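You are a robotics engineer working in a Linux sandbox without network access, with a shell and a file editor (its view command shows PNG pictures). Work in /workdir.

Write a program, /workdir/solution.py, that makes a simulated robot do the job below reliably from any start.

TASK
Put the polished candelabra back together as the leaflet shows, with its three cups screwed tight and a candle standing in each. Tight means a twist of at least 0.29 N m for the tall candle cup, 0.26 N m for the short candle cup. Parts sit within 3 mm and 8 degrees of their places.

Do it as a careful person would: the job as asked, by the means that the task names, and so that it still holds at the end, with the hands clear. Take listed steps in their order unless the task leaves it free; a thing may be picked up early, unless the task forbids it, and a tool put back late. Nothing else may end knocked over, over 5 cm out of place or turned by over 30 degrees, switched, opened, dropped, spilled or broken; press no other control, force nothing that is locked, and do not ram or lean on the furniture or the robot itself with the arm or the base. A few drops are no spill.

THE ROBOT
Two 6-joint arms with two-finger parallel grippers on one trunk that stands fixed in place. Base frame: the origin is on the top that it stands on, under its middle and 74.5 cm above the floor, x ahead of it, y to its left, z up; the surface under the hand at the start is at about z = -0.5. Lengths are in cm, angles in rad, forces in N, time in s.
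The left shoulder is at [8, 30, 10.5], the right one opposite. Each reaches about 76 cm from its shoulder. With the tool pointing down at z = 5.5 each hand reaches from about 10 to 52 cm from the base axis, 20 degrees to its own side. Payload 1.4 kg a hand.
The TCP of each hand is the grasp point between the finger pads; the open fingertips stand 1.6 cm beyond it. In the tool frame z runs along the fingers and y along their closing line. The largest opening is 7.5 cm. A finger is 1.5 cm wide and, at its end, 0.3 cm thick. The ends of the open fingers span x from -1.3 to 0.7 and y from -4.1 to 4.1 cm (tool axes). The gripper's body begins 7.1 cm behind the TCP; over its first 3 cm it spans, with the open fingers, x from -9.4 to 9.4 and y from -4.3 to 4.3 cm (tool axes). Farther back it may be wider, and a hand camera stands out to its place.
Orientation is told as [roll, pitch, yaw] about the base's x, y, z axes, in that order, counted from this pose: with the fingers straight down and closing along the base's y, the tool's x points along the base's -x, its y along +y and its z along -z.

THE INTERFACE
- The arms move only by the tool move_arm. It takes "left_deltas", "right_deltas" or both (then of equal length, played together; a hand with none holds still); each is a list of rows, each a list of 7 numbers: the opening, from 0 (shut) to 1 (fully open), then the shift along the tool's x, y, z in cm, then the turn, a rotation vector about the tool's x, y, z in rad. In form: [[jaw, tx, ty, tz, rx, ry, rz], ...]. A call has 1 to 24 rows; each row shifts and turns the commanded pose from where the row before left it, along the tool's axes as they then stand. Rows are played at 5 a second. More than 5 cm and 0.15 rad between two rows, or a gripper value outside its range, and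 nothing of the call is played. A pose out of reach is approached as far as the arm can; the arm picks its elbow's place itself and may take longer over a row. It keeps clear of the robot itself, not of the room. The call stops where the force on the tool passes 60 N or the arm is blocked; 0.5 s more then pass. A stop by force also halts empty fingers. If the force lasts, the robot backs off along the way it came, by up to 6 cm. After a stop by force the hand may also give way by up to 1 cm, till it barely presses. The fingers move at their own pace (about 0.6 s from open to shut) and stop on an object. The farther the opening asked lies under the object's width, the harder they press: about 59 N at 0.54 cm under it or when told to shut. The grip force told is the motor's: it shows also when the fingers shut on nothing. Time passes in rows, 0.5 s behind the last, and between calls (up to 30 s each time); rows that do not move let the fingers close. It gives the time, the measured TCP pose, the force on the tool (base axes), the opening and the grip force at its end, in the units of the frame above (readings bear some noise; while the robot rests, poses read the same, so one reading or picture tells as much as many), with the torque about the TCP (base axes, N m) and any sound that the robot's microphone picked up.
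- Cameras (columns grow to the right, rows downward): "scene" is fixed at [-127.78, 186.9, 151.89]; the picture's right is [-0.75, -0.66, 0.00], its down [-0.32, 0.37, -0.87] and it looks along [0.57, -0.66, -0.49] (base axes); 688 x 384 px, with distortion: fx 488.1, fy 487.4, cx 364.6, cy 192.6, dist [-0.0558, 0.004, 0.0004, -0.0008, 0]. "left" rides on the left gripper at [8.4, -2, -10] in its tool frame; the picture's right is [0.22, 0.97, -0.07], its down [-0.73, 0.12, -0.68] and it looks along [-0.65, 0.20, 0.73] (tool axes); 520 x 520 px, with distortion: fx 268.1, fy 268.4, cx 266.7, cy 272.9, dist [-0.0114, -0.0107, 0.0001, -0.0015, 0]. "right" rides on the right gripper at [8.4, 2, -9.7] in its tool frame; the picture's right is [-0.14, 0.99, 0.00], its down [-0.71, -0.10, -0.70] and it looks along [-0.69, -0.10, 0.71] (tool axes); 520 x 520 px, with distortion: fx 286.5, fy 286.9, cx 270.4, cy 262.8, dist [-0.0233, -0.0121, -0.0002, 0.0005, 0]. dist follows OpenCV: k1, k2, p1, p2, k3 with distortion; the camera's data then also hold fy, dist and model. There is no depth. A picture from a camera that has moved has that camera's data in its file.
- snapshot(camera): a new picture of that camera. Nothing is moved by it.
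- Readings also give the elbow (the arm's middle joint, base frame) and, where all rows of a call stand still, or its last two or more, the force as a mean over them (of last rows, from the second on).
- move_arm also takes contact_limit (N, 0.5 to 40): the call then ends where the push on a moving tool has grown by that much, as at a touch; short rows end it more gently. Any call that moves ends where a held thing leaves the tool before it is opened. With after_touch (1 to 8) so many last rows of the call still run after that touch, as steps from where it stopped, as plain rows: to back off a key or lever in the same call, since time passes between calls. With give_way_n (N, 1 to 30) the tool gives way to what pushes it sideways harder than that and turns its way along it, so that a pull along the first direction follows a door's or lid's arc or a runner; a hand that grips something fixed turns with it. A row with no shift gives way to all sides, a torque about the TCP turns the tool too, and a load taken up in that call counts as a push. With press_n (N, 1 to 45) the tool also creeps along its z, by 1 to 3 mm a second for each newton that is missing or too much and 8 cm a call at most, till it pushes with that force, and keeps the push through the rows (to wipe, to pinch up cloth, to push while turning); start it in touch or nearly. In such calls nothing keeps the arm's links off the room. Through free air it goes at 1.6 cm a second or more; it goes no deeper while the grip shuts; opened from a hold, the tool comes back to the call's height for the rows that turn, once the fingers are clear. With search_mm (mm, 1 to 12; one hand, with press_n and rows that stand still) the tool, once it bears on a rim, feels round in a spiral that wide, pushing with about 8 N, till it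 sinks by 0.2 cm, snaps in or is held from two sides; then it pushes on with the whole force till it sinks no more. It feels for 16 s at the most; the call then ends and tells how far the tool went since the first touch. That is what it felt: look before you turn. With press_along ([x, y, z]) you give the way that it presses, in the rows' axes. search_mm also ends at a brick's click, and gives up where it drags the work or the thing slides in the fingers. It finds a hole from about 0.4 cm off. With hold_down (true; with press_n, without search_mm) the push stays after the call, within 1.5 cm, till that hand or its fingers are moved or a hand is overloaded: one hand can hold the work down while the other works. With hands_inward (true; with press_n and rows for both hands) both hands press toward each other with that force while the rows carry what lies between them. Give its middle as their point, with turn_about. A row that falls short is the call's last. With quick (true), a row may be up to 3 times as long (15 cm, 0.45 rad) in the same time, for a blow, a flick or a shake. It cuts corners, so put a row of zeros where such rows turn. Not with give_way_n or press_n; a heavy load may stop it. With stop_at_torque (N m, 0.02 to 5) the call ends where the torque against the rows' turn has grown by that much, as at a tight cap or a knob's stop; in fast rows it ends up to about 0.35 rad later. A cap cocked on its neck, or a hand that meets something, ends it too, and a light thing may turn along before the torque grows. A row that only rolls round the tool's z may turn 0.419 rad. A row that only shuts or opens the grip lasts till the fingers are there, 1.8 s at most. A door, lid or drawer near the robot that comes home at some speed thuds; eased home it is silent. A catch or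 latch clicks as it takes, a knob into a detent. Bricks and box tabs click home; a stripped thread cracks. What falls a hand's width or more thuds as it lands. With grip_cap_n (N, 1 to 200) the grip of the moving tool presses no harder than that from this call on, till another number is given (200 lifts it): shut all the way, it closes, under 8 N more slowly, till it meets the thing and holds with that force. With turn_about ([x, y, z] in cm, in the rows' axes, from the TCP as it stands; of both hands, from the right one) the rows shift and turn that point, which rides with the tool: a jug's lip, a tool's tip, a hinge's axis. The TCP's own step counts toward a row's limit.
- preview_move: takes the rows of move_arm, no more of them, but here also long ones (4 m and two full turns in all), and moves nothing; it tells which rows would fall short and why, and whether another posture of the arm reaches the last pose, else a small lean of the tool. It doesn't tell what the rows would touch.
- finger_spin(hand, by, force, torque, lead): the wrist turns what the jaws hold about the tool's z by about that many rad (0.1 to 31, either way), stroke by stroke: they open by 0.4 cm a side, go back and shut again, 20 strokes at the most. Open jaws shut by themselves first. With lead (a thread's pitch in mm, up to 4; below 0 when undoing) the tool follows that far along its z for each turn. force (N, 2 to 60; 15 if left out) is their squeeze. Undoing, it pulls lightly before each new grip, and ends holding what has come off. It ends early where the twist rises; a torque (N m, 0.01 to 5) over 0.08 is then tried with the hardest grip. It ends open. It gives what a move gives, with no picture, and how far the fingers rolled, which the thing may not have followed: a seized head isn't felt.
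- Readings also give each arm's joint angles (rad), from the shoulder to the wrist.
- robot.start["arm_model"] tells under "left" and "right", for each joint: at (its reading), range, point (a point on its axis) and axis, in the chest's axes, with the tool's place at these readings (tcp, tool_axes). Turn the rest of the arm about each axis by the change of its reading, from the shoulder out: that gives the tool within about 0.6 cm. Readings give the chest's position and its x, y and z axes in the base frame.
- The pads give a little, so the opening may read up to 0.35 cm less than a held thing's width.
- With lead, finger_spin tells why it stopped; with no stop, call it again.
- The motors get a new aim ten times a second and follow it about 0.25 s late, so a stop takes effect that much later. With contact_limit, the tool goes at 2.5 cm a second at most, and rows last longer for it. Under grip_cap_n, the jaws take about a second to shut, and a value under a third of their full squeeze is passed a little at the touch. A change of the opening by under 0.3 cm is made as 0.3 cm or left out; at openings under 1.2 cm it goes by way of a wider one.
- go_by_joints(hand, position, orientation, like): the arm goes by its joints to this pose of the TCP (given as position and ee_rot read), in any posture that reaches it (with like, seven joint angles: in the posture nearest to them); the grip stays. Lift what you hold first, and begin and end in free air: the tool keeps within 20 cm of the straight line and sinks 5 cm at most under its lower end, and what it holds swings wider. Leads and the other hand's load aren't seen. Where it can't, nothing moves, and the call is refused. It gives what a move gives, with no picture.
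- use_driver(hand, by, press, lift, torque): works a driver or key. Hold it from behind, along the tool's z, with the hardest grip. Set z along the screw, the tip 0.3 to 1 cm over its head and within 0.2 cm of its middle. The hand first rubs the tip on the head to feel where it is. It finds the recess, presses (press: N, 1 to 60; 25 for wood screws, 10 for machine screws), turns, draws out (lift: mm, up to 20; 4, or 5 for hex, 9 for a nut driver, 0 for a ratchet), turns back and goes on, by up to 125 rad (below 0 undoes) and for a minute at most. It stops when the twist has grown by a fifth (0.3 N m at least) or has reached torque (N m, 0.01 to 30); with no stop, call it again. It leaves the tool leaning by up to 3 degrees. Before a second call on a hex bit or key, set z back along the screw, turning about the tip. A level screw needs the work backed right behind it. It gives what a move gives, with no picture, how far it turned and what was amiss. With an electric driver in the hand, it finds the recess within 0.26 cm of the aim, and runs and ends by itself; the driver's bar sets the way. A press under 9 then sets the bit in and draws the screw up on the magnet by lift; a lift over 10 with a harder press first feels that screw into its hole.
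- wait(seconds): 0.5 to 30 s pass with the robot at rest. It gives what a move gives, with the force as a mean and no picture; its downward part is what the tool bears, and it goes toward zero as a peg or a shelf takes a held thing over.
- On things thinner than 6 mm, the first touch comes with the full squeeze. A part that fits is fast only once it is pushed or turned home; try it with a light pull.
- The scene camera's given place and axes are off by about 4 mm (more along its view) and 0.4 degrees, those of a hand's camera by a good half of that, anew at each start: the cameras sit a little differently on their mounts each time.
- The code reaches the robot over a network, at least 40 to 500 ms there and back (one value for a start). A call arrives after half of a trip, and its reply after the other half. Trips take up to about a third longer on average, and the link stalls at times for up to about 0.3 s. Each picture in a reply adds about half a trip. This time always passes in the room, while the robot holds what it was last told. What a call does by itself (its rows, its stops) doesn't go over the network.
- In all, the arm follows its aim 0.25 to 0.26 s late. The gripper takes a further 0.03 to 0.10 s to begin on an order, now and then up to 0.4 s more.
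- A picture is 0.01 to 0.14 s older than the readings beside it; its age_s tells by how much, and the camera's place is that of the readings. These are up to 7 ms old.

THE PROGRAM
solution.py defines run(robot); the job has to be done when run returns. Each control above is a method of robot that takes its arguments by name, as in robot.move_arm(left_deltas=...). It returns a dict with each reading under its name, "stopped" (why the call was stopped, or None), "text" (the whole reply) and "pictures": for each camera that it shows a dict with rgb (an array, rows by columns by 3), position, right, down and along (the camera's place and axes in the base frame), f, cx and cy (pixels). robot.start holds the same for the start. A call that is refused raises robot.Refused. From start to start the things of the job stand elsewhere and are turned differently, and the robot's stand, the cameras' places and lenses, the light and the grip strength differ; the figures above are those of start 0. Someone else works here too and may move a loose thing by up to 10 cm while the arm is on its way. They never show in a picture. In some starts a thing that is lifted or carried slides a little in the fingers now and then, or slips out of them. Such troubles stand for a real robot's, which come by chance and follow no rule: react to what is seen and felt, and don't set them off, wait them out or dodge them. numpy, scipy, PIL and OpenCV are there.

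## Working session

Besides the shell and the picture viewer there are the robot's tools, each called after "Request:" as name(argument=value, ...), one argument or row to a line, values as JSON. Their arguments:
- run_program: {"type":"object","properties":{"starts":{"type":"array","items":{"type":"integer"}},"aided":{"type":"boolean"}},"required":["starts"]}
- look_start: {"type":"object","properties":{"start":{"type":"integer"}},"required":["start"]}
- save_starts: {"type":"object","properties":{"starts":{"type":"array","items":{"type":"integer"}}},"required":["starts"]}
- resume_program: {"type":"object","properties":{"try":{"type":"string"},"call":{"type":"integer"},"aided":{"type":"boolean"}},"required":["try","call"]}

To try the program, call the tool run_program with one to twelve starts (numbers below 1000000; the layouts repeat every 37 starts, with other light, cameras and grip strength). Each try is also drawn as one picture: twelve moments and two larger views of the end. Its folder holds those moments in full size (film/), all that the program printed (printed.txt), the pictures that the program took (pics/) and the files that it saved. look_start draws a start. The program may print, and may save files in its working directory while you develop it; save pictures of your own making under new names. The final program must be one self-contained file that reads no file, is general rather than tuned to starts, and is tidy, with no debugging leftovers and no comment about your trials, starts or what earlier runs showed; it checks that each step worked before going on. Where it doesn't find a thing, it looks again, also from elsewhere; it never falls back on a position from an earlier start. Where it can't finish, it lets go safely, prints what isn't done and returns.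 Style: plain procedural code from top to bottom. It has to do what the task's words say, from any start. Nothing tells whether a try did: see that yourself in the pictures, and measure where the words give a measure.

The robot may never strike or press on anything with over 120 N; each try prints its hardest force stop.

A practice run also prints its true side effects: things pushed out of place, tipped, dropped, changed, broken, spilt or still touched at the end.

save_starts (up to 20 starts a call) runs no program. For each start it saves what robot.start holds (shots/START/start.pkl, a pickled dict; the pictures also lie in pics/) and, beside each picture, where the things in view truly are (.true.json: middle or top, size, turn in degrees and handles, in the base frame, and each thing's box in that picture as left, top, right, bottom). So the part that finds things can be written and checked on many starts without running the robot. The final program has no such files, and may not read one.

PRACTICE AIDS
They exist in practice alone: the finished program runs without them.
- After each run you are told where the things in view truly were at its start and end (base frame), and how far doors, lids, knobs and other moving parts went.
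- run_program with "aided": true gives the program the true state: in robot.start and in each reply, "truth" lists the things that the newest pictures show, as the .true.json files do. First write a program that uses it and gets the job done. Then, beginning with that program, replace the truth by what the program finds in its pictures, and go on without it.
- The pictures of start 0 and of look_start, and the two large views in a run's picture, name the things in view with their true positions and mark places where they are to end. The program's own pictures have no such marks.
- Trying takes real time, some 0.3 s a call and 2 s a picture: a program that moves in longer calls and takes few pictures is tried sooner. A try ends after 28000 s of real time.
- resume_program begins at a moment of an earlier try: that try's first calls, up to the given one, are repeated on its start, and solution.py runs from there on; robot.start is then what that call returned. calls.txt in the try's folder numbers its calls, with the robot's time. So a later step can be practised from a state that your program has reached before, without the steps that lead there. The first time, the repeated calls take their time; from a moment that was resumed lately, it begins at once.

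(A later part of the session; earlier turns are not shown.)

```bash
cd /workdir/dev; cat src/j_fetch.py src/k_mount.py
```

```text
# ---------------------------------------------------------------- picking up and setting down

def all_but(*names):
    return [thing for name, thing in THINGS.items() if name not in names + ('room',)]


def held_thing(hand, tool=None):
    p, R = tool or (ARM[hand]['p'], ARM[hand]['R'])
    return dict(HELD[hand], p=p + R @ HELD[hand]['p'], R=R @ HELD[hand]['R'])


def note_held(hand, thing, tool):
    HELD[hand] = dict(thing, p=(thing['p'] - tool[0]) @ tool[1], R=tool[1].T @ thing['R'])


def is_upright(thing):
    return thing['R'][2, 2] > 0.97


def close_on(robot, hand, thing, width):
    set_jaws(robot, hand, 0.0, grip_cap_n=25 if thing['kind'] == 'candle' else 200)
    if abs(ARM[hand]['width'] - width) > 0.6:
        set_jaws(robot, hand, 0.0)
    if abs(ARM[hand]['width'] - width) > 0.6:
        log('bad width', rd(hand))  #dev
        raise Trouble('the fingers did not close on the %s' % thing['kind'])


def let_go(robot, hand):
    """Takes the strain off what a hand holds, and opens the fingers."""
    arm = ARM[hand]
    glide(robot, hand, arm['p'], arm['R'])
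    HELD[hand] = None
    set_jaws(robot, hand, min(arm['width'] + SPARE, FULL_OPENING))
    arm['sag'] = np.zeros(6)


def back_off(robot, hand, distance=HOVER):
    """Draws a hand up and away, as far as it can go."""
    arm = ARM[hand]
    p = arm['p'] + np.linspace(0, distance, 11)[:, None] * way_out(arm['R'])
    R = np.tile(arm['R'], (11, 1, 1))
    gaps = clearance(hand, p, R, arm['width'])
    free = np.cumprod((joint_margin(hand, p, R) > 0) & (gaps > min(gaps[0], 0) - 0.3)).sum()
    if free > 1:
        sure(glide(robot, hand, p[free - 1], arm['R']))


def pick_up(robot, hand, name, around, grip):
    thing, arm = THINGS[name], ARM[hand]
    width = grip[3] * thing['size']
    p, R = grip_poses(thing, around, grip)
    room = clearance(hand, p[None], R[None], width + LEAST_SPARE, ignore=[name], low=True)[0]
    opening = min(width + LEAST_SPARE + room, width + SPARE, FULL_OPENING)
    travel(robot, hand, motor_angles(hand, p + HOVER * way_out(R), R), opening)
    spread = leeway(0.5, 0.05, 0.01 if is_upright(thing) else 0.05, 0.15)
    for _ in range(2):
        seen, rating = find_again(thing, [take_view(robot, hand)], all_but(name), spread)
        log('pick look', name, DEV['nv'] - 1, '%.2f' % rating, diff(seen, thing))  #dev
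        if rating < 0.5:
            raise Trouble('the %s is no longer where it was' % thing['kind'])
        if thing['kind'] != 'arm':
            seen['R'] = swing(thing['R'][:, 2], seen['R'][:, 2]) @ thing['R']
        height = (arm['p'] - p) @ way_out(R)
        THINGS[name] = thing = seen
        p, R = grip_poses(thing, around, grip)
        if height > 1:
            sure(glide(robot, hand, p + height * way_out(R), R))
        reach(robot, hand, p, R, 0.08)
    log('at grip', arm['p'] - p, rd(hand))  #dev
    close_on(robot, hand, thing, width)
    log('shut', arm['p'] - p, rd(hand))  #dev
    note_held(hand, THINGS.pop(name), (p, R))
    sure(glide(robot, hand, p + HOVER * way_out(R), R))
    arm['sag'] = np.zeros(6)
    check_held(hand, [take_view(robot, hand)])


def check_held(hand, views):
    """Sees how the fingers hold their thing now. The first view is the hand's own."""
    was = held_thing(hand, views[0]['tool'])
    thing, rating = find_again(was, views, all_but(), leeway(0.4, 0.4, 0.15, 0.15))
    log('held', views[0]['n'], '%.2f' % rating, diff(thing, was))  #dev
    if rating < 0.35 or ARM[hand]['width'] < 1:
        raise Trouble('the %s is not in the fingers as it should be' % thing['kind'])
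    note_held(hand, thing, views[0]['tool'])


def carry_over(robot, hand, goal, lift, room_to_turn=0):
    """Carries what a hand holds to above its goal, if wanted with room for some steps of clockwise turning."""
    R = goal['R'] @ about(2, turns_around(goal)) @ HELD[hand]['R'].T
    p = goal['p'] - R @ HELD[hand]['p']
    rating = rate_poses(hand, p, R, ARM[hand]['width'], lift)
    k = (rating + 0.2 * sum(np.maximum(np.roll(rating, step + 1), -5) for step in range(room_to_turn))).argmax()
    if rating[k] == -np.inf:
        raise Trouble('the %s cannot be put down as it is held' % goal['kind'])
    travel(robot, hand, motor_angles(hand, p[k] + lift * UP, R[k]))


def pose_for(hand, goal):
    """The tool pose, near the present one, that puts the held thing at its goal."""
    now = held_thing(hand)['R']
    R = swing(now[:, 2], goal['R'][:, 2])
    if goal['kind'] == 'arm':
        R = about(2, wrap(heading(goal['R'][:, 0]) - heading(now[:, 0]), np.pi)) @ R
    R = R @ ARM[hand]['R']
    return goal['p'] - R @ HELD[hand]['p'], R


def watch(robot, hand, goal, height, ignore=()):
    """Brings the other hand's camera to where it sees a point over a goal, across the view of the working hand."""
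    p, R = pose_for(hand, goal)
    point = goal['p'] + height * UP
    own = unit((camera_pose(hand, p, R, ERROR[hand])[0] - point) * [1, 1, 0])

    def liking(offsets):
        return -3 * np.abs(unit(offsets) @ own) - 3 * np.abs(unit(offsets)[:, 2] - 0.25) - 0.12 * norm(offsets)

    ARM[hand]['claims'] = [(p + lift * UP, R) for lift in (0, HOVER)]
    look_at(robot, OTHER[hand], point, liking, ignore)
    ARM[hand]['claims'] = []
    o = camera_pose(OTHER[hand], ARM[OTHER[hand]]['p'], ARM[OTHER[hand]]['R'], ERROR[OTHER[hand]])[0] - point; log('watch d %.1f along %.2f up %.2f' % (norm(o), unit(o) @ own, unit(o)[2]))  #dev


def lower(robot, hand, p, R):
    """Lowers the tool towards a pose, and a little past it, till what it holds bears on something."""
    arm, pushes = ARM[hand], []
    start = height = arm['p'][2] - p[2]
    while height > -0.5:
        height -= 1.0 if 1.3 < height < start - 2.6 else 0.3
        reply = follow(robot, hand, [p + height * UP], [R])
        pushes.append(reply[hand + '_ft_force'][2])
        behind = arm['p'][2] - p[2] - height
        log('  down %.2f' % height, arm['p'] - p - height * UP, rd(hand).split('F')[1])  #dev
        if reply['stopped'] or behind > 0.55 or (behind > 0.15 and pushes[-1] - np.median(pushes) > (3.5 if height < 0.5 else 6)):
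            return
        if len(pushes) == 1:
            trim(hand, p + height * UP, R, 0.6)


def set_down(robot, hand, goal):
    """Puts what a hand holds on the board. Gives the thing as it lies there."""
    carry_over(robot, hand, goal, HOVER)
    watch(robot, hand, goal, 2.5)
    for height in 2.0, 0.7:
        views = both_views(robot, hand)
        check_held(hand, views)
        shot('down', views, [held_thing(hand, views[0]['tool'])], middle_of(held_thing(hand)))  #dev
        p, R = pose_for(hand, goal)
        reach(robot, hand, p + height * UP, R, 0.15)
    lower(robot, hand, p, R)
    let_go(robot, hand)
    back_off(robot, hand)
    thing, rating = find_again(goal, both_views(robot, hand), all_but(), leeway(0.8, 0.05, 0.01 if is_upright(goal) else 0.08, 0.3))
    log('set down', DEV['nv'] - 2, '%.2f' % rating, diff(thing, goal))  #dev
    if rating < 0.5:
        raise Trouble('the %s did not stay as it was put' % goal['kind'])
    return thing


def fetch(robot, name):
    """Gets a step's part into a hand, with a grip that suits its seat. Gives the hand."""
    for _ in range(4):
        park_both(robot)
        hand, around, grip, stopover = plan_fetch(robot, name)
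        pick_up(robot, hand, name, around, grip)
        if stopover is None:
            return hand
        THINGS[name] = set_down(robot, hand, stopover)
    raise Trouble('the %s cannot be gripped to suit its seat' % STEPS[name][0])


# ---------------------------------------------------------------- putting parts on

# Where to try, around the place that the pictures give, when a part does not go on.
PECKS = np.vstack([np.zeros((2, 3)), circle(0.07, 0, sides=5), circle(0.15, 0, sides=8)])

# A part that stays higher than this over its seat has caught on something.
CAUGHT = {'stem': 1.0, 'arm': 0.5, 'tall cup': 0.8, 'pan': 0.6, 'short cup': 0.75, 'candle': 1.0}


def riders(name):
    """The mounted parts that a part carries, also by way of others."""
    return [rider for other in STEPS if other in MOUNTED and STEPS[other][1] == name for rider in [other] + riders(other)]


def with_load(name):
    thing = THINGS[name]
    return dict(thing, load=[dict(THINGS[rider], p=to_local(thing, THINGS[rider]['p']), R=thing['R'].T @ THINGS[rider]['R'])
                             for rider in riders(name)])


def note_with_load(name, thing):
    THINGS[name] = make_thing(thing['kind'], thing['p'], thing['R'], thing['size'])
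    THINGS.update(zip(riders(name), load_of(thing)))


def check_candelabra(views, held=()):
    """Sees where the candelabra stands now, and how the arm is turned on its rod. Gives the likeness."""
    others = all_but('foot', *riders('foot')) + list(held)
    foot, rating = find_again(with_load('foot'), views, others, leeway(0.4, 0.01, yaw=0.08), 0.45)
    log('   foot', diff(foot, THINGS['foot']), '%.2f' % rating, 'yaw %.1f' % np.degrees(heading(foot['R'][:, 0]) - heading(THINGS['board']['R'][:, 0])))  #dev
    if rating > 0.3:
        note_with_load('foot', foot)
        if 'arm' in MOUNTED:
            others = all_but('arm', *riders('arm')) + list(held)
            note_with_load('arm', fit(with_load('arm'), views, others, leeway(1e-4, 1e-4, yaw=0.03), (8, 4, 3)))
            log('   arm', diff(THINGS['arm'], seat('arm')))  #dev
    return rating


def measure(robot, hand, name):
    """Sees with both cameras how the held part stands to its seat. Gives the tool pose that would seat it."""
    kind, carrier, place, depth = STEPS[name]
    views = both_views(robot, hand)
    tool = views[0]['tool']
    if check_candelabra(views, [held_thing(hand, tool)]) < 0.3:
        raise Trouble('the candelabra is no longer where it was')
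    others = all_but(carrier, *riders(carrier)) + [held_thing(hand, tool)]
    near = with_load(carrier)
    for radius, reaches in (3.0, (10, 6, 3, 2)), (0.9, (3, 2)):
        near, shifts = pinpoint(near, views, others, to_world(near, place + (depth - 0.5) * UP), radius, reaches)
        for view, shift in zip(views, shifts):
            view['p'] = view['p'] + shift
        log('   near', near['p'] - THINGS[carrier]['p'], 'view shift', shifts[0])  #dev
    check_held(hand, views)
    held = held_thing(hand, tool)
    note_held(hand, pinpoint(held, views, all_but(), held['p'], 3.0, (8, 4, 2))[0], tool)
    log('   pin', held_thing(hand, tool)['p'] - held['p']); shot(name, views, [near, held_thing(hand, tool)], to_world(near, place + (depth + 0.2) * UP))  #dev
    return pose_for(hand, dict(near, kind=kind, p=to_world(near, place)))


def line_up(robot, hand, name, p, R, height):
    """Holds the part at a height straight over its seat. Gives the tool pose that would seat it."""
    arm, above = ARM[hand], height * UP
    for _ in range(4):
        reach(robot, hand, p + above, R, 0.25)
        p, R = measure(robot, hand, name)
        log('line up', p + above - arm['p'], '%.1f' % np.degrees(norm(turn_vector(R @ arm['R'].T))))  #dev
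        if norm(p + above - arm['p']) < 0.4 and norm(turn_vector(R @ arm['R'].T)) < 0.045:
            break
    reach(robot, hand, p + above, R, 0.055)
    return p, R


def off_seat(hand, p, R):
    """How far the foot of the held part is from where a tool pose would put it."""
    return held_thing(hand)['p'] - held_thing(hand, (p, R))['p']


def put_on(robot, hand, name):
    """Lowers the held part onto its seat, or a cup onto the start of its thread. Where it catches, lifts it and tries anew."""
    kind, arm = STEPS[name][0], ARM[hand]
    height = depth = entry_depth(name)
    carry_over(robot, hand, seat(name), depth + 2, 6 if 'cup' in kind else 0)
    watch(robot, hand, seat(name), depth + 0.3, [STEPS[name][1]])
    p, R = measure(robot, hand, name)
    for peck in PECKS:
        p, R = line_up(robot, hand, name, p, R, min(height, depth) + 0.6)
        lower(robot, hand, p + peck, R)
        felt = off_seat(hand, p, R)
        p, R = measure(robot, hand, name)
        seen = off_seat(hand, p, R)
        height = max(felt[2], seen[2]) if norm(felt[:2] + seen[:2]) < 1.6 else depth
        log('LOWERED', name, 'height %.2f' % height, felt, seen, 'peck', peck)  #dev
        if min(felt[2], seen[2]) < CAUGHT[kind] and height < depth - 0.2:
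            return
        glide(robot, hand, arm['p'] + (height + 0.6 - felt[2]) * UP, arm['R'], 0.4)
    raise Trouble('the %s does not go on' % kind)


def note_mounted(name):
    THINGS[name] = seat(name)
    MOUNTED.add(name)


def sits_right(thing, name):
    """Whether a part is down on its seat, or a cup on its thread, rather than caught over it."""
    off = thing['p'] - seat(name)['p']
    return norm(off[:2]) < 0.7 and abs(off[2]) < CAUGHT[thing['kind']] and angle_between(thing['R'][:, 2], UP) < 0.2


def check_seated(robot, name):
    """Looks whether a part sits where it should."""
    views = both_views(robot)
    check_candelabra(views)
    goal = seat(name)
    thing, rating = find_again(goal, views, all_but(name), leeway(0.15, 0.3, 0.05, 0.1 if name == 'arm' else 1e-4))
    log('SEATED', name, '%.2f' % rating, diff(thing, goal), truth(robot, name)); shot(name + ' end', views, [thing], middle_of(thing))  #dev
    if rating < 0.35 or not sits_right(thing, name):
        raise Trouble('the %s does not sit right' % goal['kind'])


# ---------------------------------------------------------------- screwing

# In N m, and well over what the task asks for, since the twist is only reckoned from the motors.
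TIGHT = 0.43
SEAT_STIFFNESS = 1.8
TWISTS = {name: [0.03] * 3 for name in STEPS if 'cup' in name}


def far_end(name, helper):
    """What the helping hand holds while a cup is screwed on, and the name of the part that it belongs to."""
    if name != 'tall cup':
        return THINGS[helper + ' pan'], helper + ' pan'
    return dict(THINGS['arm'], kind='arm end', p=to_world(THINGS['arm'], [-SIDE[helper] * STUD_X, 0, 0])), 'arm'


def plan_screwing(name):
    """The working hand, its grip, its first turn around the cup and its stroke; then the helper's turn and grip."""
    plans = []
    for hand in SIDE if name == 'tall cup' else name.split()[:1]:
        helper = OTHER[hand]
        handle, part = far_end(name, helper)
        holds, turns = GRIPS[handle['kind']], turns_around(handle)
        # The wrist gives way least along the fingers, so they should point the way that the arm's end pushes.
        rating = rate_grips(helper, handle, HOVER, part) + np.abs(np.outer(np.sin(holds[:, 4]), np.sin(turns)))
        for hold in np.argsort(-rating.ravel())[:40:8]:
            i, j = np.unravel_index(hold, rating.shape)
            if rating[i, j] > -np.inf:
                ARM[helper]['claims'] = [grip_poses(handle, turns[j], holds[i])]
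                free = rate_grips(hand, THINGS[name], 3, name)[:len(TILTS)] > -2.2
                ARM[helper]['claims'] = []
                steps = np.cumprod([np.roll(free, step, 1) for step in range(20)], 0).sum(0) - 1
                k, first = np.unravel_index(((steps >= 3) * 99 + steps - 15 * np.abs(TILTS[:, None] - 0.85)).argmax(), steps.shape)
                if steps[k, first] >= 3:
                    plans.append((steps[k, first] + 2 * rating[i, j], hand, GRIPS[THINGS[name]['kind']][k],
                                  turns_around(THINGS[name])[first], AROUND[steps[k, first]], turns[j], holds[i]))
    if not plans:
        raise Trouble('there is no room to turn the %s' % name)
    return max(plans, key=lambda plan: plan[0])[1:]


def spun(centre, p, R, angles):
    """A pose turned clockwise about an upright axis."""
    Z = about(2, -np.asarray(angles, float))
    return centre + Z @ (p - centre), Z @ R


def twist_missing(name):
    """By how much each twist that was felt on a cup, less the arm's own friction, falls short of tight."""
    felt = np.array(TWISTS[name])
    return TIGHT + np.clip(np.median(felt), 0, 0.12) - felt


def feels_tight(name):
    return twist_missing(name)[-2:].max() <= 0


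def twist(robot, hand, name, centre, span):
    """One clockwise stroke with a light push, in steps that shrink as the cup gets tight. Gives the angle turned."""
    arm, angle = ARM[hand], 0.0
    p, R = arm['p'] - 0.2 * UP, arm['R']
    o = []  #dev
    while angle < span:
        step = min(np.clip((twist_missing(name)[-6:].min() + 0.05) / SEAT_STIFFNESS, 0.03, 0.28), span + 0.03 - angle)
        reply = follow(robot, hand, *spun(centre, p, R, [angle + step / 2, angle + step]))
        sure(reply)
        angle += step
        TWISTS[name].append(reply[hand + '_ft_torque'][2] + np.cross(arm['p'] - centre, reply[hand + '_ft_force'])[2] / 100)
        o.append(TWISTS[name][-1])  #dev
        if step < 0.2 and angle < span: log('   tighten %.2f %.2f felt %.2f' % (angle, -turn_vector(arm['R'] @ R.T)[2], o[-1]), rd(hand).split('lag')[1], '| helper', rd(OTHER[hand]).split('lag')[1].split(' T ')[0])  #dev
        if feels_tight(name):
            break
    log('  stroke %.2f of %.2f' % (angle, span), np.array(o), rd(hand).split('F')[1], '| helper', rd(OTHER[hand]).split('lag')[1].split(' T ')[0])  #dev
    return angle


def start_thread(robot, hand, name, centre):
    """Turns a cup onto its thread with the grip that brought it, while it is still held straight."""
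    arm, angles = ARM[hand], np.arange(0.1, 1.6, 0.1)
    free = np.cumprod(rate_poses(hand, *spun(centre, arm['p'], arm['R'], angles), arm['width'], 3, ignore=[name]) > -2.2).sum()
    if free:
        twist(robot, hand, name, centre, angles[free - 1])


def hold_far_end(robot, helper, name, around, grip):
    width = grip[3] * THINGS['arm']['size']
    p, R = grip_poses(far_end(name, helper)[0], around, grip)
    travel(robot, helper, motor_angles(helper, p + HOVER * UP, R), width + SPARE)
    for _ in range(2):
        check_candelabra([take_view(robot, helper)])
        reach(robot, helper, *grip_poses(far_end(name, helper)[0], around, grip), 0.1)
    close_on(robot, helper, far_end(name, helper)[0], width)


def see_cup(robot, name):
    views = both_views(robot)
    check_candelabra(views)
    halfway = dict(THINGS[name], p=THINGS[name]['p'] + THREAD / 2 * UP)
    cup, rating = find_again(halfway, views, all_but(name), leeway(0.25, 0.15), 0.55)
    log('cup %.2f' % rating, cup['p'] - THINGS[name]['p'], truth(robot, name))  #dev
    if rating < 0.35:
        raise Trouble('the %s is not on its thread' % name)
    return cup


def screw_tight(robot, name):
    """Screws a cup down till it feels tight in two grips running. The other hand keeps the candelabra from turning along."""
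    park_both(robot)
    hand, grip, first, span, hold_turn, hold = plan_screwing(name)
    log('screw plan', hand, np.array([grip[4], first, span, hold_turn, hold[4]]))  #dev
    helper, width = OTHER[hand], grip[3] * THINGS[name]['size']
    hold_far_end(robot, helper, name, hold_turn, hold)
    p, R = grip_poses(THINGS[name], first, grip)
    travel(robot, hand, motor_angles(hand, p + 3 * UP, R), width + SPARE)
    cup, was_tight = see_cup(robot, name), False
    for stroke in range(int(45 / span) + 2):
        reach(robot, hand, *grip_poses(cup, first, grip), 0.15)
        close_on(robot, hand, cup, width)
        angle = twist(robot, hand, name, cup['p'], span)
        let_go(robot, hand)
        if was_tight and feels_tight(name):
            let_go(robot, helper)
            back_off(robot, hand, 3)
            back_off(robot, helper, 3)
            return
        was_tight = feels_tight(name)
        if stroke % 5 == 4 or twist_missing(name)[-1] < TIGHT / 2:
            cup = see_cup(robot, name)
        back = np.linspace(angle, 0, int(angle / 0.14) + 2)
        sure(follow(robot, hand, *spun(cup['p'], *grip_poses(cup, first, grip), back)))
    raise Trouble('the %s does not get tight' % name)
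```

```bash
cd /workdir/dev; cat src/l_run.py wrap.py main.py mk.sh lg off.py sub.py
```

```text
# ---------------------------------------------------------------- the job

# Motor angles of the right arm, for either arm, from which its camera sees the table from many sides.
SURVEY = [[-0.12, -0.56, 1.98, 1.3, 0.4, 1.48], [0.52, 0.56, 1.17, 1.35, -1.0, 1.71], [-0.21, -0.23, 2.09, 1.12, -1.1, 1.68],
          [0.55, -0.37, 2.35, 0.2, -0.82, 1.4], [0.58, 0.29, 1.53, 1.38, -1.13, 0.0], [1.12, 0.02, 1.47, 1.25, -0.1, -0.99],
          [1.41, -0.24, 2.15, 1.13, 0.95, -1.57], [-0.16, -0.33, 1.87, 1.42, 0.12, -1.78]]
RACK_HOLES = [(19.05, 9.45, 0), (24.3, 9.45, 0), (29.55, 9.45, 0)]
TRIES_PER_STEP = 7


def begin(robot):
    note_readings(robot.start)
    for hand, arm in ARM.items():
        arm.update(aim=read_pose(robot.start, hand), opening=FULL_OPENING, sag=np.zeros(6), claims=[])
        note_mount(robot.start, hand)


def survey(robot):
    """Calibrates the arms from views all over the table, and finds the board and the robot's own stand."""
    views = []
    for hand in SIDE:
        sweep(robot, hand, np.array([ARM[hand]['q'][0], 0.2, 1.25, 1.3, 0, 0]))
        sweep(robot, hand, mirrored(hand, PARK))
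    for hand in SIDE:
        for q in SURVEY:
            sweep(robot, hand, mirrored(hand, q))
            views.append(take_view(robot, hand))
        sweep(robot, hand, mirrored(hand, PARK))
    if calibrate(views) > 0.003:
        raise Trouble('the pictures do not fit together')
    board = find_board(views)
    level_frame(board, views)
    for hand, arm in ARM.items():
        arm['p'], arm['R'] = true_pose(hand, arm['q'])
    for view in views:
        view['hands'] = hand_things(*view['tool'], view['width'])
    table = board['p'][2] - BOARD_THICKNESS
    THINGS.update(board=board, room=dict(board, kind='room'), foot=dict(board, kind='foot'),
                  mast=make_thing('mast', [0, 0, table], np.eye(3)))
    for hand in SIDE:
        column = make_thing('column', [*shoulder(hand)[:2], table], np.eye(3))
        plate = fit(dict(column, kind='plate'), views, [column], leeway(0.5, 0.1, yaw=0.01), (8, 5, 3))
        THINGS.update({hand + ' plate': plate, hand + ' column': dict(plate, kind='column')})
    log('board', board['p'], board['size'], [THINGS[h + ' plate']['p'] for h in SIDE])  #dev
    return views


def look_around(robot, wander):
    """New views all over the table, from places that lie the farther from the usual ones the more it is to wander."""
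    views = []
    for hand in SIDE:
        for usual in mirrored(hand, SURVEY):
            q = usual + RANDOM.normal(size=(12, 6)) * np.linspace(wander, 0.2, 12)[:, None]
            p, R = true_pose(hand, q)
            free = (clearance(hand, p, R, FULL_OPENING) > 3) & (joint_margin(hand, p, R) > 0.03) & (p[:, 2] > 10)
            with suppress(NoWay):
                if free.any():
                    travel(robot, hand, q[free.argmax()], FULL_OPENING)
                    views.append(take_view(robot, hand))
        park(robot, hand)
    return views


def find_candelabra(views):
    if check_candelabra(nearest_views(views, middle_of(THINGS['foot']), 6)) > 0.45:
        return
    old = with_load('foot')
    for foot in find_things(views, ['foot'], all_but('foot', *riders('foot'))):
        yaw = wrap(heading(foot['R'][:, 0]) - heading(old['R'][:, 0]), np.pi / 2)
        note_with_load('foot', dict(old, p=foot['p'], R=about(2, yaw) @ old['R']))
        if check_candelabra(nearest_views(views, middle_of(foot), 6)) > 0.45:
            return
    note_with_load('foot', old)
    raise Trouble('the foot of the candelabra is not to be seen')


def check_seats(views):
    """Sees whether the parts that were put on, and that nothing holds down, are still in their seats."""
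    for name in reversed(STEPS):
        if name in MOUNTED - TIGHTENED and HELD_DOWN_BY.get(name) not in MOUNTED:
            goal = seat(name)
            nearest = nearest_views(views, middle_of(goal), 6)
            thing = fit(goal, nearest, all_but(name), leeway(0.2, 0.4, 0.06, 0.1), (8, 5, 3, 2))
            log('seat', name, '%.2f' % likeness(thing, nearest, all_but(name)), diff(thing, goal))  #dev
            if likeness(thing, nearest, all_but(name)) < 0.42 or not sits_right(thing, name):
                MOUNTED.discard(name)


def take_stock(views):
    """Finds the candelabra, the parts that are on it and those that are not."""
    board = THINGS['board']
    for name in STEPS.keys() - MOUNTED:
        THINGS.pop(name, None)
    find_candelabra(views)
    check_seats(views)
    wanted = [name for name in STEPS if name not in MOUNTED]
    likely = [dict(board, kind='candle', p=to_world(board, hole)) for hole in RACK_HOLES]
    likely += [dict(seat(name), p=seat(name)['p'] + height * UP) for name in wanted[:1] for height in (0.2, 1.0, entry_depth(name))]
    found = find_things(views, [STEPS[name][0] for name in wanted], all_but(*wanted), likely)
    log('STOCK', DEV.pop('how', []))  #dev
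    # What is caught on the candelabra comes first; the rest is shared out from left to right.
    found.sort(key=lambda thing: (thing['p'][2] < board['p'][2] + 8, -thing['p'][1]))
    for name in wanted:
        kinds = [thing['kind'] for thing in found]
        THINGS.pop(name, None)
        if STEPS[name][0] in kinds:
            THINGS[name] = found.pop(kinds.index(STEPS[name][0]))
            log('found', name, middle_of(THINGS[name]), THINGS[name]['R'][:, 2])  #dev
            if name == wanted[0] and sits_right(THINGS[name], name):
                note_mounted(name)


def put_aside(robot, hand):
    """Sets what a hand holds on the board by touch."""
    for spot in stopovers(None, held_thing(hand), 8):
        with suppress(Trouble):
            carry_over(robot, hand, spot, HOVER)
            lower(robot, hand, *pose_for(hand, spot))
            let_go(robot, hand)
        if not HELD[hand]:
            return back_off(robot, hand)


def make_safe(robot):
    """Sets down what is held, opens the hands and takes them clear."""
    for hand, arm in ARM.items():
        arm['claims'] = []
        with suppress(Trouble, robot.Refused):
            if arm['opening'] == 0:
                set_jaws(robot, hand, 0.0)
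                if HELD[hand] is None or arm['width'] < 0.3:
                    let_go(robot, hand)
    for hand, arm in 2 * list(ARM.items()):
        with suppress(Trouble, robot.Refused):
            if clearance(hand, arm['p'][None], arm['R'][None], arm['width'], HELD[hand])[0] < 2:
                back_off(robot, hand)
    for hand in 2 * sorted(SIDE, key=lambda hand: HELD[hand] is not None):
        with suppress(Trouble, robot.Refused):
            if HELD[hand]:
                put_aside(robot, hand)
            park(robot, hand)


def mount(robot, name):
    DEV['tag'] = name; save('before ' + name)  #dev
    if name not in THINGS:
        raise Trouble('no %s was found' % STEPS[name][0])
    if name not in MOUNTED:
        hand = fetch(robot, name)
        put_on(robot, hand, name)
        centre, HELD[hand] = held_thing(hand)['p'], None
        note_mounted(name)
        if name in TWISTS:
            with suppress(NoWay):
                park(robot, OTHER[hand])
            start_thread(robot, hand, name, centre)
        let_go(robot, hand)
        back_off(robot, hand)
    if name in TWISTS:
        save('before screwing ' + name)  #dev
        screw_tight(robot, name)
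        TIGHTENED.add(name)
    check_seated(robot, name)


def steps_left():
    return [name for name in STEPS if name not in (TIGHTENED if name in TWISTS else MOUNTED)]


def run(robot):
    """Goes through the steps. After the last one, and after any trouble, it looks at everything afresh."""
    robot, resumed = start_dev(robot)  #dev
    begin(robot)
    rounds = Counter()
    while (again := rounds[len(steps_left())]) < TRIES_PER_STEP:
        try:
            if not resumed.pop():  #dev
                take_stock(look_around(robot, 0.03 * again) if THINGS else survey(robot))
            if not steps_left():
                return
            if STEPS.keys() - THINGS.keys() and not again:
                raise Trouble('not all parts were found')
            for name in steps_left():
                mount(robot, name)
        except (Trouble, ValueError, robot.Refused) as trouble:
            print('Taking a new look:', trouble)
            if dev_trouble(trouble): break  #dev
        if THINGS:
            make_safe(robot)
        rounds[len(steps_left())] += 1
    print('Not done:', ', '.join(steps_left()) or 'the last look at the finished candelabra')



# ================= dev wrapper
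import pickle, os, time, traceback, glob
np.set_printoptions(precision=2, suppress=True, linewidth=200)
cv2.setNumThreads(1)
DEV = {'calls': 0, 'clock': 0, 'nv': 0, 'tag': '', 'done': []}
def log(*a): print('[%d %.0fs c%.0f]' % (DEV['calls'], DEV['clock'], time.process_time()), *a, file=open('log.txt', 'a'), flush=True)
class Spy:
    def __init__(s, robot): s.r = robot; s.start = robot.start; s.Refused = robot.Refused
    def __getattr__(s, name):
        def call(**kw):
            r = getattr(s.r, name)(**kw); DEV['calls'] += 1; DEV['clock'] = r.get('clock', DEV['clock'])
            if r.get('truth'): DEV['truths'] = (DEV.get('truths', []) + [r['truth']])[-2:]
            if name not in ('snapshot', 'preview_move'):
                DEV['r'] = r
                pickle.dump((DEV['calls'], name, kw, {h: ARM[h].get('aim') for h in SIDE}, {k: v for k, v in r.items() if k not in ('pictures', 'truth')}), open('moves.pkl', 'ab'))
                if r.get('stopped') or said(r): log('SAID', r['stopped'], said(r)[:300])
            return r
        return call
def said(r): return ' '.join(l for l in r['text'].split('\n') if not l.startswith(('left_', 'right_', 'chest', 'clock', 'stops so far')) and 'joints allow' not in l).strip()
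_take_view = take_view
def take_view(robot, hand):
    v = _take_view(robot, hand); v['n'] = DEV['nv']; DEV['nv'] += 1
    d = {k: v[k] for k in ('hand', 'K', 'width', 'q', 'hands', 'n')}
    d.update(rgb=cv2.imencode('.png', v['rgb'])[1], tag=DEV['tag'], call=DEV['calls'], things=dict(THINGS), held=dict(HELD), truth=DEV.get('truths', [None])[-1], mounted=set(MOUNTED),
             arm={h: dict(ARM[h]) for h in SIDE})
    os.makedirs('v', exist_ok=True); pickle.dump(d, open('v/%03d.pkl' % v['n'], 'wb'))
    return v
def overlay(v,things,centre,half,sz=300,others=()):
    c,z=project(v,np.array(centre,float)); r=half*v['K'][0,0]/z*norm(centre-v['p'])/z; k=sz/(2*r)
    up=project(v,centre+UP*.5)[0]-c; a=np.arctan2(up[0],-up[1]) if norm(up)>.15*r/half*.5 else np.pi
    A=k*np.array([[np.cos(a),np.sin(a)],[-np.sin(a),np.cos(a)]]); M=np.c_[A,sz/2-A@c]
    im=cv2.warpAffine(v['rgb'][:,:,::-1].copy(),M,(sz,sz),flags=cv2.INTER_CUBIC)
    for i,t in enumerate(things):
        e=outline(v,t,[o for o in things if o is not t]+list(others))
        for p in e['pixels']@A.T+M[:,2]: cv2.circle(im,(int(p[0]*16),int(p[1]*16)),14,[(255,0,255),(255,255,0),(0,0,255),(255,0,0)][i%4],-1,cv2.LINE_AA,4)
    return im
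def shot(tag, views, things, centre):
    os.makedirs('o', exist_ok=True); others = [THINGS[n] for n in MOUNTED if all(THINGS[n]['kind'] != t['kind'] for t in things)]
    im = np.hstack([overlay(v, things, centre, 3.2, 260, others) for v in views]); cv2.putText(im, '%d %s' % (views[0]['n'], tag), (3, 13), 0, .45, (255, 255, 255), 1)
    cv2.imwrite('o/%03d %s.png' % (views[0]['n'], tag), im)
def diff(a, b): return '%s %s' % (a['p'] - b['p'], np.degrees(turn_vector(a['R'] @ b['R'].T)).round(1))
KIND = {'turned stem': 'stem', 'scrolled arm': 'arm', 'tall candle cup': 'tall cup', 'short candle cup': 'short cup', 'drip pan': 'pan', 'short striped candle': 'candle', 'candelabra foot': 'foot'}
def truth(robot, name):
    T = [t for x in DEV.get('truths', []) for t in x if t['name'] in KIND]; o = []
    for n in dict.fromkeys([name, 'arm', 'foot']):
        c = [t for t in T[::-1] if n in THINGS and KIND[t['name']] == THINGS[n]['kind'] and norm(t['centre'] - middle_of(THINGS[n])) < 4]
        if c: o.append('%s %s y%s t%s' % (n, c[0]['centre'], c[0]['yaw'], c[0]['tilt']))
    return ' TRUE ' + ' '.join(o) if o else ''
STATE = ['THINGS', 'HELD', 'ARM', 'MOUNT', 'ERROR', 'WHITE', 'WOOD_YELLOW', 'DEV', 'MOUNTED', 'TIGHTENED', 'TWISTS']
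def save(tag):
    log('SAVE', tag); pickle.dump({k: globals()[k] for k in STATE}, open('state_%d.pkl' % DEV['calls'], 'wb')); pickle.dump((MOUNT, ERROR, WHITE, WOOD_YELLOW), open('cal.pkl', 'wb'))
def restore(robot):
    for f in sorted(glob.glob('/workdir/runs/*/state_*.pkl'), reverse=True):
        s = pickle.load(open(f, 'rb')); r = s['DEV']['r']
        if abs(r['clock'] - robot.start.get('clock', -99)) < 8 and all(norm(np.array(r[h + '_position']) - robot.start[h + '_position']) < 0.05 for h in SIDE):
            for k in STATE: globals()[k].update(s[k])
            pickle.dump((MOUNT, ERROR, WHITE, WOOD_YELLOW), open('cal.pkl', 'wb')); note_readings(robot.start); log('restored', f, robot.start['clock']); return True
    raise RuntimeError('no state for %s' % robot.start['text'])
def rd(h, r=None):
    r = r or DEV['r']; a = ARM[h]
    return 'lag %s F %s T %s w %.2f g %.0f' % (read_pose(r, h)[0] - a['aim'][0], np.array(r[h + '_ft_force']), np.array(r[h + '_ft_torque']), a['width'], r[h + '_grasp_force'])

class suppress(suppress):
    def __exit__(s, t, e, tb):
        r = super().__exit__(t, e, tb)
        if r: log('suppressed', e)
        return r
def start_dev(robot):
    global begin
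    robot = Spy(robot); DEV['tag'] = 'survey'
    if robot.start.get('clock', 1) > 0:
        restore(robot); begin = lambda robot: None; DEV['troubles'] = []
        return robot, [False] * 99 + [True]
    return robot, [False] * 99
def dev_trouble(trouble):
    log('TROUBLE', DEV['tag'], trouble, traceback.format_exc() if isinstance(trouble, ValueError) else ''); DEV.setdefault('troubles', []).append(DEV['tag'])
    return DEV['troubles'].count(DEV['tag']) >= 4 or DEV['clock'] > 2400
_run = run
def run(robot):
    try: _run(robot)
    except Exception: log('CRASH', traceback.format_exc())
    log('END', steps_left(), DEV.get('troubles'))
if int(os.getcwd().split('start')[-1] if 'start' in os.getcwd() else 0) // 1000 == 37:
    DROPR = np.random.default_rng(int(os.getcwd().split('start')[-1])); DROPPED = {n: DROPR.choice(['pick_up', 'pick_up', 'carry_over', 'line_up']) for n in STEPS}
    def dropping(fn):
        f = globals()[fn]
        def g(robot, hand, *a):
            r = f(robot, hand, *a)
            if DROPPED.get(DEV['tag']) == fn and DEV['tag'] not in DEV['done']:
                DEV['done'].append(DEV['tag']); log('DROP', fn, middle_of(held_thing(hand)))
                set_jaws(robot, hand, min(7.5, ARM[hand]['width'] + 0.7)); set_jaws(robot, hand, 0.0); raise Trouble('dropped')
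            return r
        globals()[fn] = g
    for fn in 'pick_up', 'carry_over', 'line_up': dropping(fn)
    def screw_tight(robot, name): pass
    def dev_trouble(trouble, f=dev_trouble): f(trouble); return DEV['troubles'].count(DEV['tag']) >= 4 or DEV['clock'] > 3000
#!/bin/sh
cd /workdir/dev; (echo "import os; os.environ['OMP_NUM_THREADS']='1'"; cat src/*.py wrap.py $1) > ../solution.py; python3 -c "
import time;t=time.time();exec(open('/workdir/solution.py').read());print('ok',round(time.time()-t,1))"
#!/bin/sh
awk -F'[[ ]' -v a=$2 -v b=$3 '$2+0>=a && $2+0<=b' /workdir/runs/$1/log.txt | grep -Ev "${4:-xxxx}" | sed 's/ [0-9]*s c[0-9]*\]//; s/^\[//; s/  */ /g; s/\[ /[/g; s/ \]/]/g; s/; the commanded pose.*//; s/\b0\.\([0-9]\)/.\1/g' | cut -c1-${5:-190}
import glob,pickle,sys,time,os
for _f in sorted(glob.glob('/workdir/dev/src/*.py')): exec(compile(open(_f).read(),_f,'exec'))
np.set_printoptions(precision=2,suppress=True,linewidth=200)
def load(d):
    sh,M,E=pickle.load(open(d+'/shots.pkl','rb'))[:3]
    MOUNT.update(M); ERROR.update({h:np.r_[E[h],np.zeros(6)][:24] for h in E}); V=[]
    for s in sh:
        pic=dict(s['pic']); pic['rgb']=cv2.imdecode(pic['rgb'],1)
        v=make_view(s['h'],pic,s['r'][s['h']+'_gripper_width']); v['s']=s; V.append(v); o=OTHER[s['h']]
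        v['hands']=hand_things(*v['tool'],v['width'])+hand_things(*true_pose(o,backward(o,*read_pose(s['r'],o))),s['r'][o+'_gripper_width']); mark_open(v,hand_things(*v['tool'],v['width']))
    T={}
    for s in sh[:16]:
        for t in s['truth'] or []: T[t['name'],tuple(t['centre'])]=t
    return V,list(T.values())
def ortho(v,o,ex,ey,xr,yr,ppc,gridstep=1,lab=2):
    xs=np.arange(xr[0],xr[1],1/ppc); ys=np.arange(yr[1],yr[0],-1/ppc)
    P=np.array(o,float)+xs[None,:,None]*np.array(ex)+ys[:,None,None]*np.array(ey)
    uv,z=project(v,P); uv[z<0.5]=-9
    im=cv2.remap(v['rgb'][:,:,::-1].copy(),uv[...,0].astype('f4'),uv[...,1].astype('f4'),cv2.INTER_CUBIC)
    return addgrid(im,xr,yr,ppc,gridstep,lab) if gridstep else im
def addgrid(im,xr,yr,ppc,gridstep=1,lab=2):
    g=im.copy()
    for k in range(int(np.ceil(xr[0]/gridstep)),int(xr[1]/gridstep)+1):
        u=int(round((k*gridstep-xr[0])*ppc)); cv2.line(g,(u,0),(u,9999),(255,255,0) if k%lab else (0,0,255),1)
    for k in range(int(np.ceil(yr[0]/gridstep)),int(yr[1]/gridstep)+1):
        u=int(round((yr[1]-k*gridstep)*ppc)); cv2.line(g,(0,u),(9999,u),(255,255,0) if k%lab else (0,0,255),1)
    im=cv2.addWeighted(im,.72,g,.28,0)
    for k in range(-200,200,lab):
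        cv2.putText(im,'%g'%(k*gridstep),(int((k*gridstep-xr[0])*ppc),12),0,.4,(255,0,255),1); cv2.putText(im,'%g'%(k*gridstep),(0,int((yr[1]-k*gridstep)*ppc)),0,.4,(255,0,255),1)
    return im
def tile(ims,cols,out='/tmp/a.png'):
    H=max(i.shape[0] for i in ims);W=max(i.shape[1] for i in ims)
    o=np.zeros(((len(ims)+cols-1)//cols*H,cols*W,3),np.uint8)
    for k,i in enumerate(ims): o[k//cols*H:k//cols*H+i.shape[0],k%cols*W:k%cols*W+i.shape[1]]=i
    cv2.imwrite(out,o)
def overlay(v,things,centre,half,sz=300,others=()):
    """crop around a world point, half in cm"""
    c,z=project(v,np.array(centre,float)); r=half*v['K'][0,0]/z*norm(centre-v['p'])/z; k=sz/(2*r)
    up=project(v,centre+UP*.5)[0]-c; a=np.arctan2(up[0],-up[1]) if norm(up)>.15*r/half*.5 else np.pi
    A=k*np.array([[np.cos(a),np.sin(a)],[-np.sin(a),np.cos(a)]]); M=np.c_[A,sz/2-A@c]
    im=cv2.warpAffine(v['rgb'][:,:,::-1].copy(),M,(sz,sz),flags=cv2.INTER_CUBIC)
    for i,t in enumerate(things):
        e=outline(v,t,[o for o in things if o is not t]+list(others))
        for p in e['pixels']@A.T+M[:,2]: cv2.circle(im,(int(p[0]*16),int(p[1]*16)),14,[(255,0,255),(255,255,0),(0,0,255),(255,0,0)][i%4],-1,cv2.LINE_AA,4)
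    return im
def near_views(V,c,n=4):
    c=np.array(c,float)
    ok=[v for v in V if np.isfinite(seen_values(v,v['open'],c[None]))[0]]
    return sorted(ok,key=lambda v:norm(v['p']-c))[:n]
def loadv(d,ns=None):
    d=d if '/' in d else '/workdir/runs/'+d
    for a,b in zip((MOUNT,ERROR,WHITE,WOOD_YELLOW),pickle.load(open(d+'/cal.pkl','rb'))): a.update(b)
    V=[]; ERROR.update({h:np.r_[ERROR[h],0,0,0][:24] for h in SIDE})
    for f in sorted(glob.glob(d+'/v/*.pkl')):
        if ns is not None and int(f[-7:-4]) not in ns: continue
        v=pickle.load(open(f,'rb')); v['rgb']=cv2.imdecode(v['rgb'],1); place_view(v,np.zeros(6))
        if v['tag']=='survey':
            v['hands']=[t for h in SIDE for t in hand_things(*true_pose(h,v['arm'][h]['q']),v['arm'][h]['width'])]
        mark_open(v,hand_things(*v['tool'],v['width'])); mark_colours(v); V.append(v)
    return V
def moves(d):
    d=d if '/' in d else '/workdir/runs/'+d
    f=open(d+'/moves.pkl','rb');o=[]
    while True:
        try: o.append(pickle.load(f))
        except EOFError: return o
def label(im,s):
    cv2.putText(im,str(s),(3,13),0,.45,(0,0,0),3); cv2.putText(im,str(s),(3,13),0,.45,(255,255,255),1); return im
KIND = {'turned stem': 'stem', 'scrolled arm': 'arm', 'tall candle cup': 'tall cup', 'short candle cup': 'short cup', 'drip pan': 'pan', 'short striped candle': 'candle', 'candelabra foot': 'foot'}
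def truth_in(b,T):
    tb=[t for t in T if t['name']=='candelabra foot'][0]
    o=np.array(tb['centre'][:2]+[tb['foot_top_z'][0]]); G=b['R']@about(2,-np.radians(tb['yaw']))
    return [dict(t,kind=KIND[t['name']],c=b['p']+G@(t['centre']-o),a=np.radians(t['yaw'])+heading(G[:,0])) for t in T if t['name'] in KIND]
def loadall(d):
    V,b,T,*c=pickle.load(open('/workdir/data/%s/all.pkl'%d,'rb'))
    for x,y in zip((MOUNT,ERROR,WHITE,WOOD_YELLOW),c): x.update(y)
    return V,b,truth_in(b,T)
def state(run,call):
    s=pickle.load(open('/workdir/runs/%s/state_%d.pkl'%(run,call),'rb')); THINGS.clear(); MOUNTED.clear()
    for k in s: globals().setdefault(k,{}).update(s[k])
def log(*a): print(*a)
def diff(a, b): return '%s %s' % (a['p'] - b['p'], np.degrees(turn_vector(a['R'] @ b['R'].T)).round(1))
def rss():
def at_view(run,n):
    v=loadv(run,[n])[0]; THINGS.clear(); THINGS.update(v['things']); HELD.update(v['held']); MOUNTED.clear(); MOUNTED.update(v['mounted'])
    for h in SIDE: ARM[h].update(v['arm'][h])
    return v
DEV={}
def jl(r,a,b):
    for m in moves(r):
        if a<=m[0]<=b and m[1]=='move_arm':
            h='left' if 'left_deltas' in m[2] else 'right'; q=backward(h,*read_pose(m[4],h)); c=backward(h,*m[3][h])
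            print(m[0],h[0],len(m[2][h+'_deltas']),'%.1f'%m[4]['clock'],np.array(m[4][h+'_position']),'q-aim',np.degrees(q-c),np.array(m[4][h+'_ft_force']),m[4][h+'_gripper_width'])
def steps_of(r):
    M=moves(r); o=[]
    for a,m,n in zip(M,M[1:],M[2:]):
        if m[1]!='move_arm' or m[4]['stopped']: continue
        h='left' if 'left_deltas' in m[2] else 'right'
        o.append(dict(n=m[0],h=h,rows=len(m[2][h+'_deltas']),q0=backward(h,*read_pose(a[4],h)),q=backward(h,*read_pose(m[4],h)),a0=backward(h,*m[3][h]),a=backward(h,*n[3][h]),F=np.array(m[4][h+'_ft_force']),open=m[2][h+'_deltas'][0][0],dt=m[4]['clock']-a[4]['clock']))
    return o
def stocks(r):
    """calls at which stock was taken, with the numbers of the views"""
    import re
    L=[(int(m[1]),l) for l in open('/workdir/runs/%s/log.txt'%r) if (m:=re.match(r'\[(\d+)',l))]
    C=sorted({c for c,l in L if re.search(r'\] (seat|found|fixed|STOCK) ',l)})
    vs=[(v['call'],v['n']) for v in (pickle.load(open(f,'rb')) for f in sorted(glob.glob('/workdir/runs/%s/v/*.pkl'%r)))]
    o={}
    for c in C:
        last=max([k for k,l in L if k<c and re.search('TROUBLE|SEATED|set down|held|DROP',l)],default=-1)
        o[c]=[n for k,n in vs if last<k<=c][-16:]
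    return o
def load_stock(r,ns):
    V=loadv(r,ns); at_view(r,ns[-1])
    if not THINGS:
        state(r,min(int(f.split('_')[-1][:-4]) for f in glob.glob('/workdir/runs/%s/state_*'%r)))
    T={}
    for v in V:
        for t in v['truth'] or []: T[t['name'],tuple(np.round(np.array(t['centre'])/1.5))]=t
    T=list(T.values()); tb=[t for t in T if t['name']=='green project board'][0]; b=THINGS['board']
    G=b['R']@about(2,-np.radians(tb['yaw']))
    return V,[dict(t,kind=KIND[t['name']],c=b['p']+G@(np.array(t['centre'])-tb['centre'])+.75*UP) for t in T if t['name'] in KIND]
def sub(f,a,b):
    f='/workdir/dev/src/'+f if '/' not in f else f
    s=open(f).read(); assert s.count(a)==1,(f,a,s.count(a)); open(f,'w').write(s.replace(a,b))
def subdef(f,name,new):
    import re
    f='/workdir/dev/src/'+f if '/' not in f else f
    s=open(f).read(); m=re.search(r'^def %s\(.*?(?=^\S|\Z)'%name,s[0:].replace('def %s('%name,'def %s('%name),re.S|re.M)
    i=s.index('def %s('%name); m=re.compile(r'^\S',re.M).search(s,s.index('\n',i)+1); j=m.start() if m else len(s)
    open(f,'w').write(s[:i]+(new.strip('\n')+'\n\n\n' if new.strip() else '')+s[j:])
```

```bash
cd /workdir/dev; for r in 022_start12 022_start13 022_start14 022_start37000 022_start37005 022_start37009; do echo == $r; grep -E 'TROUBLE|DROP|END|CRASH|SAID|REGAIN|suppressed' ../runs/$r/log.txt | cut -c1-170; done
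```

```text
== 022_start12
[112 207s c34] REGAIN left [ 0.06  0.74 -0.62  1.6   0.04  0.31]
[448 674s c56] SAID stopped in row 4 (right hand): the held thing left the tool; the commanded pose is now the measured one stopped in row 4 (right hand): the held thing 
[448 674s c56] TROUBLE left cup a move was stopped: stopped in row 4 (right hand): the held thing left the tool; the commanded pose is now the measured one 
[722 1101s c74] REGAIN left [-0.15  0.77 -1.66  0.73  0.28  0.75]
[913 1380s c80] REGAIN right [ 0.39  0.53 -1.45  1.07  0.54 -0.28]
[1094 1649s c92] END [] ['left cup']
== 022_start13
[412 541s c54] REGAIN right [ 0.16 -0.88  1.46 -1.03  0.52  0.54]
[1110 1374s c96] REGAIN left [ 0.41  0.5  -1.42  1.95 -0.68  1.13]
[1143 1435s c99] END [] None
== 022_start14
[895 1368s c65] REGAIN right [ 0.97 -0.66  1.45 -1.04  0.91  0.09]
[1027 1553s c74] REGAIN left [ 1.38 -0.27  0.27 -0.54  1.43  0.53]
[1065 1637s c77] END [] None
== 022_start37000
[54 118s c40] DROP pick_up [19.78  1.04  8.12]
[56 120s c40] TROUBLE stem dropped 
[166 282s c64] DROP pick_up [47.73 20.78  6.71]
[168 284s c64] TROUBLE arm dropped 
[272 439s c85] DROP pick_up [ 19.72 -22.24   7.83]
[274 442s c85] TROUBLE tall cup dropped 
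[281 457s c85] REGAIN left [ 0.19 -0.97  1.64 -0.97 -0.43 -0.08]
[303 496s c86] REGAIN right [-0.43 -0.27 -0.32  1.53 -0.38 -0.17]
[372 589s c102] DROP pick_up [29.59 26.95  6.28]
[374 591s c102] TROUBLE left pan dropped 
[456 718s c116] REGAIN left [ 0.09  0.69 -1.84  1.19 -0.22 -0.07]
[470 729s c116] DROP pick_up [ 46.02 -10.42   5.67]
[472 731s c116] TROUBLE right pan dropped 
[576 887s c139] DROP pick_up [15.66 24.13  4.08]
[578 889s c139] TROUBLE left cup dropped 
[615 959s c143] TROUBLE left cup no hand can take the short cup 
[649 1025s c143] REGAIN right [-1.61 -0.39  0.55 -0.18 -1.44 -0.48]
[650 1026s c153] TROUBLE left cup no hand can take the short cup 
[684 1097s c162] TROUBLE left cup no hand can take the short cup 
[684 1097s c162] END ['left cup', 'right cup', 'left candle', 'middle candle', 'right candle'] ['stem', 'arm', 'tall cup', 'left pan', 'right pan', 'left cup', 'left cup'
== 022_start37005
[56 124s c33] DROP carry_over [34.97 -6.66 16.19]
[58 126s c33] TROUBLE stem dropped 
[112 227s c46] DROP carry_over [35.08 -6.61 14.56]
[114 229s c46] TROUBLE arm dropped 
[152 300s c59] TROUBLE arm no hand can take the arm 
[186 378s c71] TROUBLE arm no hand can take the arm 
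[220 458s c92] TROUBLE arm no hand can take the arm 
[220 458s c92] END ['arm', 'tall cup', 'left pan', 'right pan', 'left cup', 'right cup', 'left candle', 'middle candle', 'right candle'] ['stem', 'arm', 'arm', 'arm', 'ar
== 022_start37009
[55 126s c29] TROUBLE stem the stem is not in the fingers as it should be 
[116 247s c46] DROP pick_up [33.41 20.23  7.92]
[118 250s c46] TROUBLE stem dropped 
[221 420s c64] DROP carry_over [35.83  2.05 14.17]
[223 422s c64] TROUBLE arm dropped 
[253 482s c65] REGAIN right [ 0.21 -0.77  1.27 -1.99  0.45  1.41]
[327 595s c87] DROP pick_up [ 17.88 -22.13   7.88]
[329 598s c87] TROUBLE tall cup dropped 
[370 697s c102] TROUBLE tall cup the tall cup is no longer where it was 
[393 750s c103] REGAIN right [-0.3   0.65 -0.83  1.99  0.45 -1.79]
[420 806s c117] SAID stopped in row 6 (left hand): the held thing left the tool; the commanded pose is now the measured one stopped in row 6 (left hand): the held thing l
[420 806s c117] TROUBLE tall cup a move was stopped: stopped in row 6 (left hand): the held thing left the tool; the commanded pose is now the measured one 
[444 859s c117] REGAIN right [ 0.22 -0.59  1.94 -0.66  0.36 -0.08]
[555 1025s c151] DROP line_up [36.53  9.85 12.14]
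[557 1028s c151] TROUBLE left pan dropped 
[597 1111s c162] TROUBLE right pan no hand can take the pan 
[631 1191s c172] TROUBLE right pan no pan was found 
[657 1253s c173] REGAIN right [ 0.06 -0.77  1.51 -3.12  0.46  2.54]
[666 1271s c182] TROUBLE right pan no pan was found 
[700 1352s c193] TROUBLE right pan no pan was found 
[700 1352s c193] END ['right pan', 'left cup', 'right cup', 'left candle', 'middle candle', 'right candle'] ['stem', 'stem', 'arm', 'tall cup', 'tall cup', 'tall cup', 'l
```

```bash
cd /workdir/runs; ls 022_start37000 | head -30; ls 022_start37000/film; cat 022_start37000/printed.txt | tail; du -sh /workdir/runs; df -h /workdir | tail -1
```

```text
cal.pkl
calls.txt
film
film.png
log.txt
moves.pkl
o
pics
printed.txt
solution.py
state_150.pkl
state_206.pkl
state_253.pkl
state_314.pkl
state_358.pkl
state_360.pkl
state_38.pkl
state_412.pkl
state_451.pkl
state_510.pkl
state_554.pkl
state_615.pkl
state_650.pkl
state_684.pkl
state_94.pkl
v
00_0s.png
01_40s.png
02_67s.png
03_140s.png
04_178s.png
05_260s.png
06_326s.png
07_464s.png
08_587s.png
09_813s.png
10_955s.png
11_1097s.png
Taking a new look: dropped
Taking a new look: dropped
Taking a new look: dropped
Taking a new look: dropped
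Taking a new look: dropped
Taking a new look: dropped
Taking a new look: no hand can take the short cup
Taking a new look: no hand can take the short cup
Taking a new look: no hand can take the short cup
Not done: left cup, right cup, left candle, middle candle, right candle
4.8G	/workdir/runs
/dev/vda        252G  7.0G   75G   9% /
```

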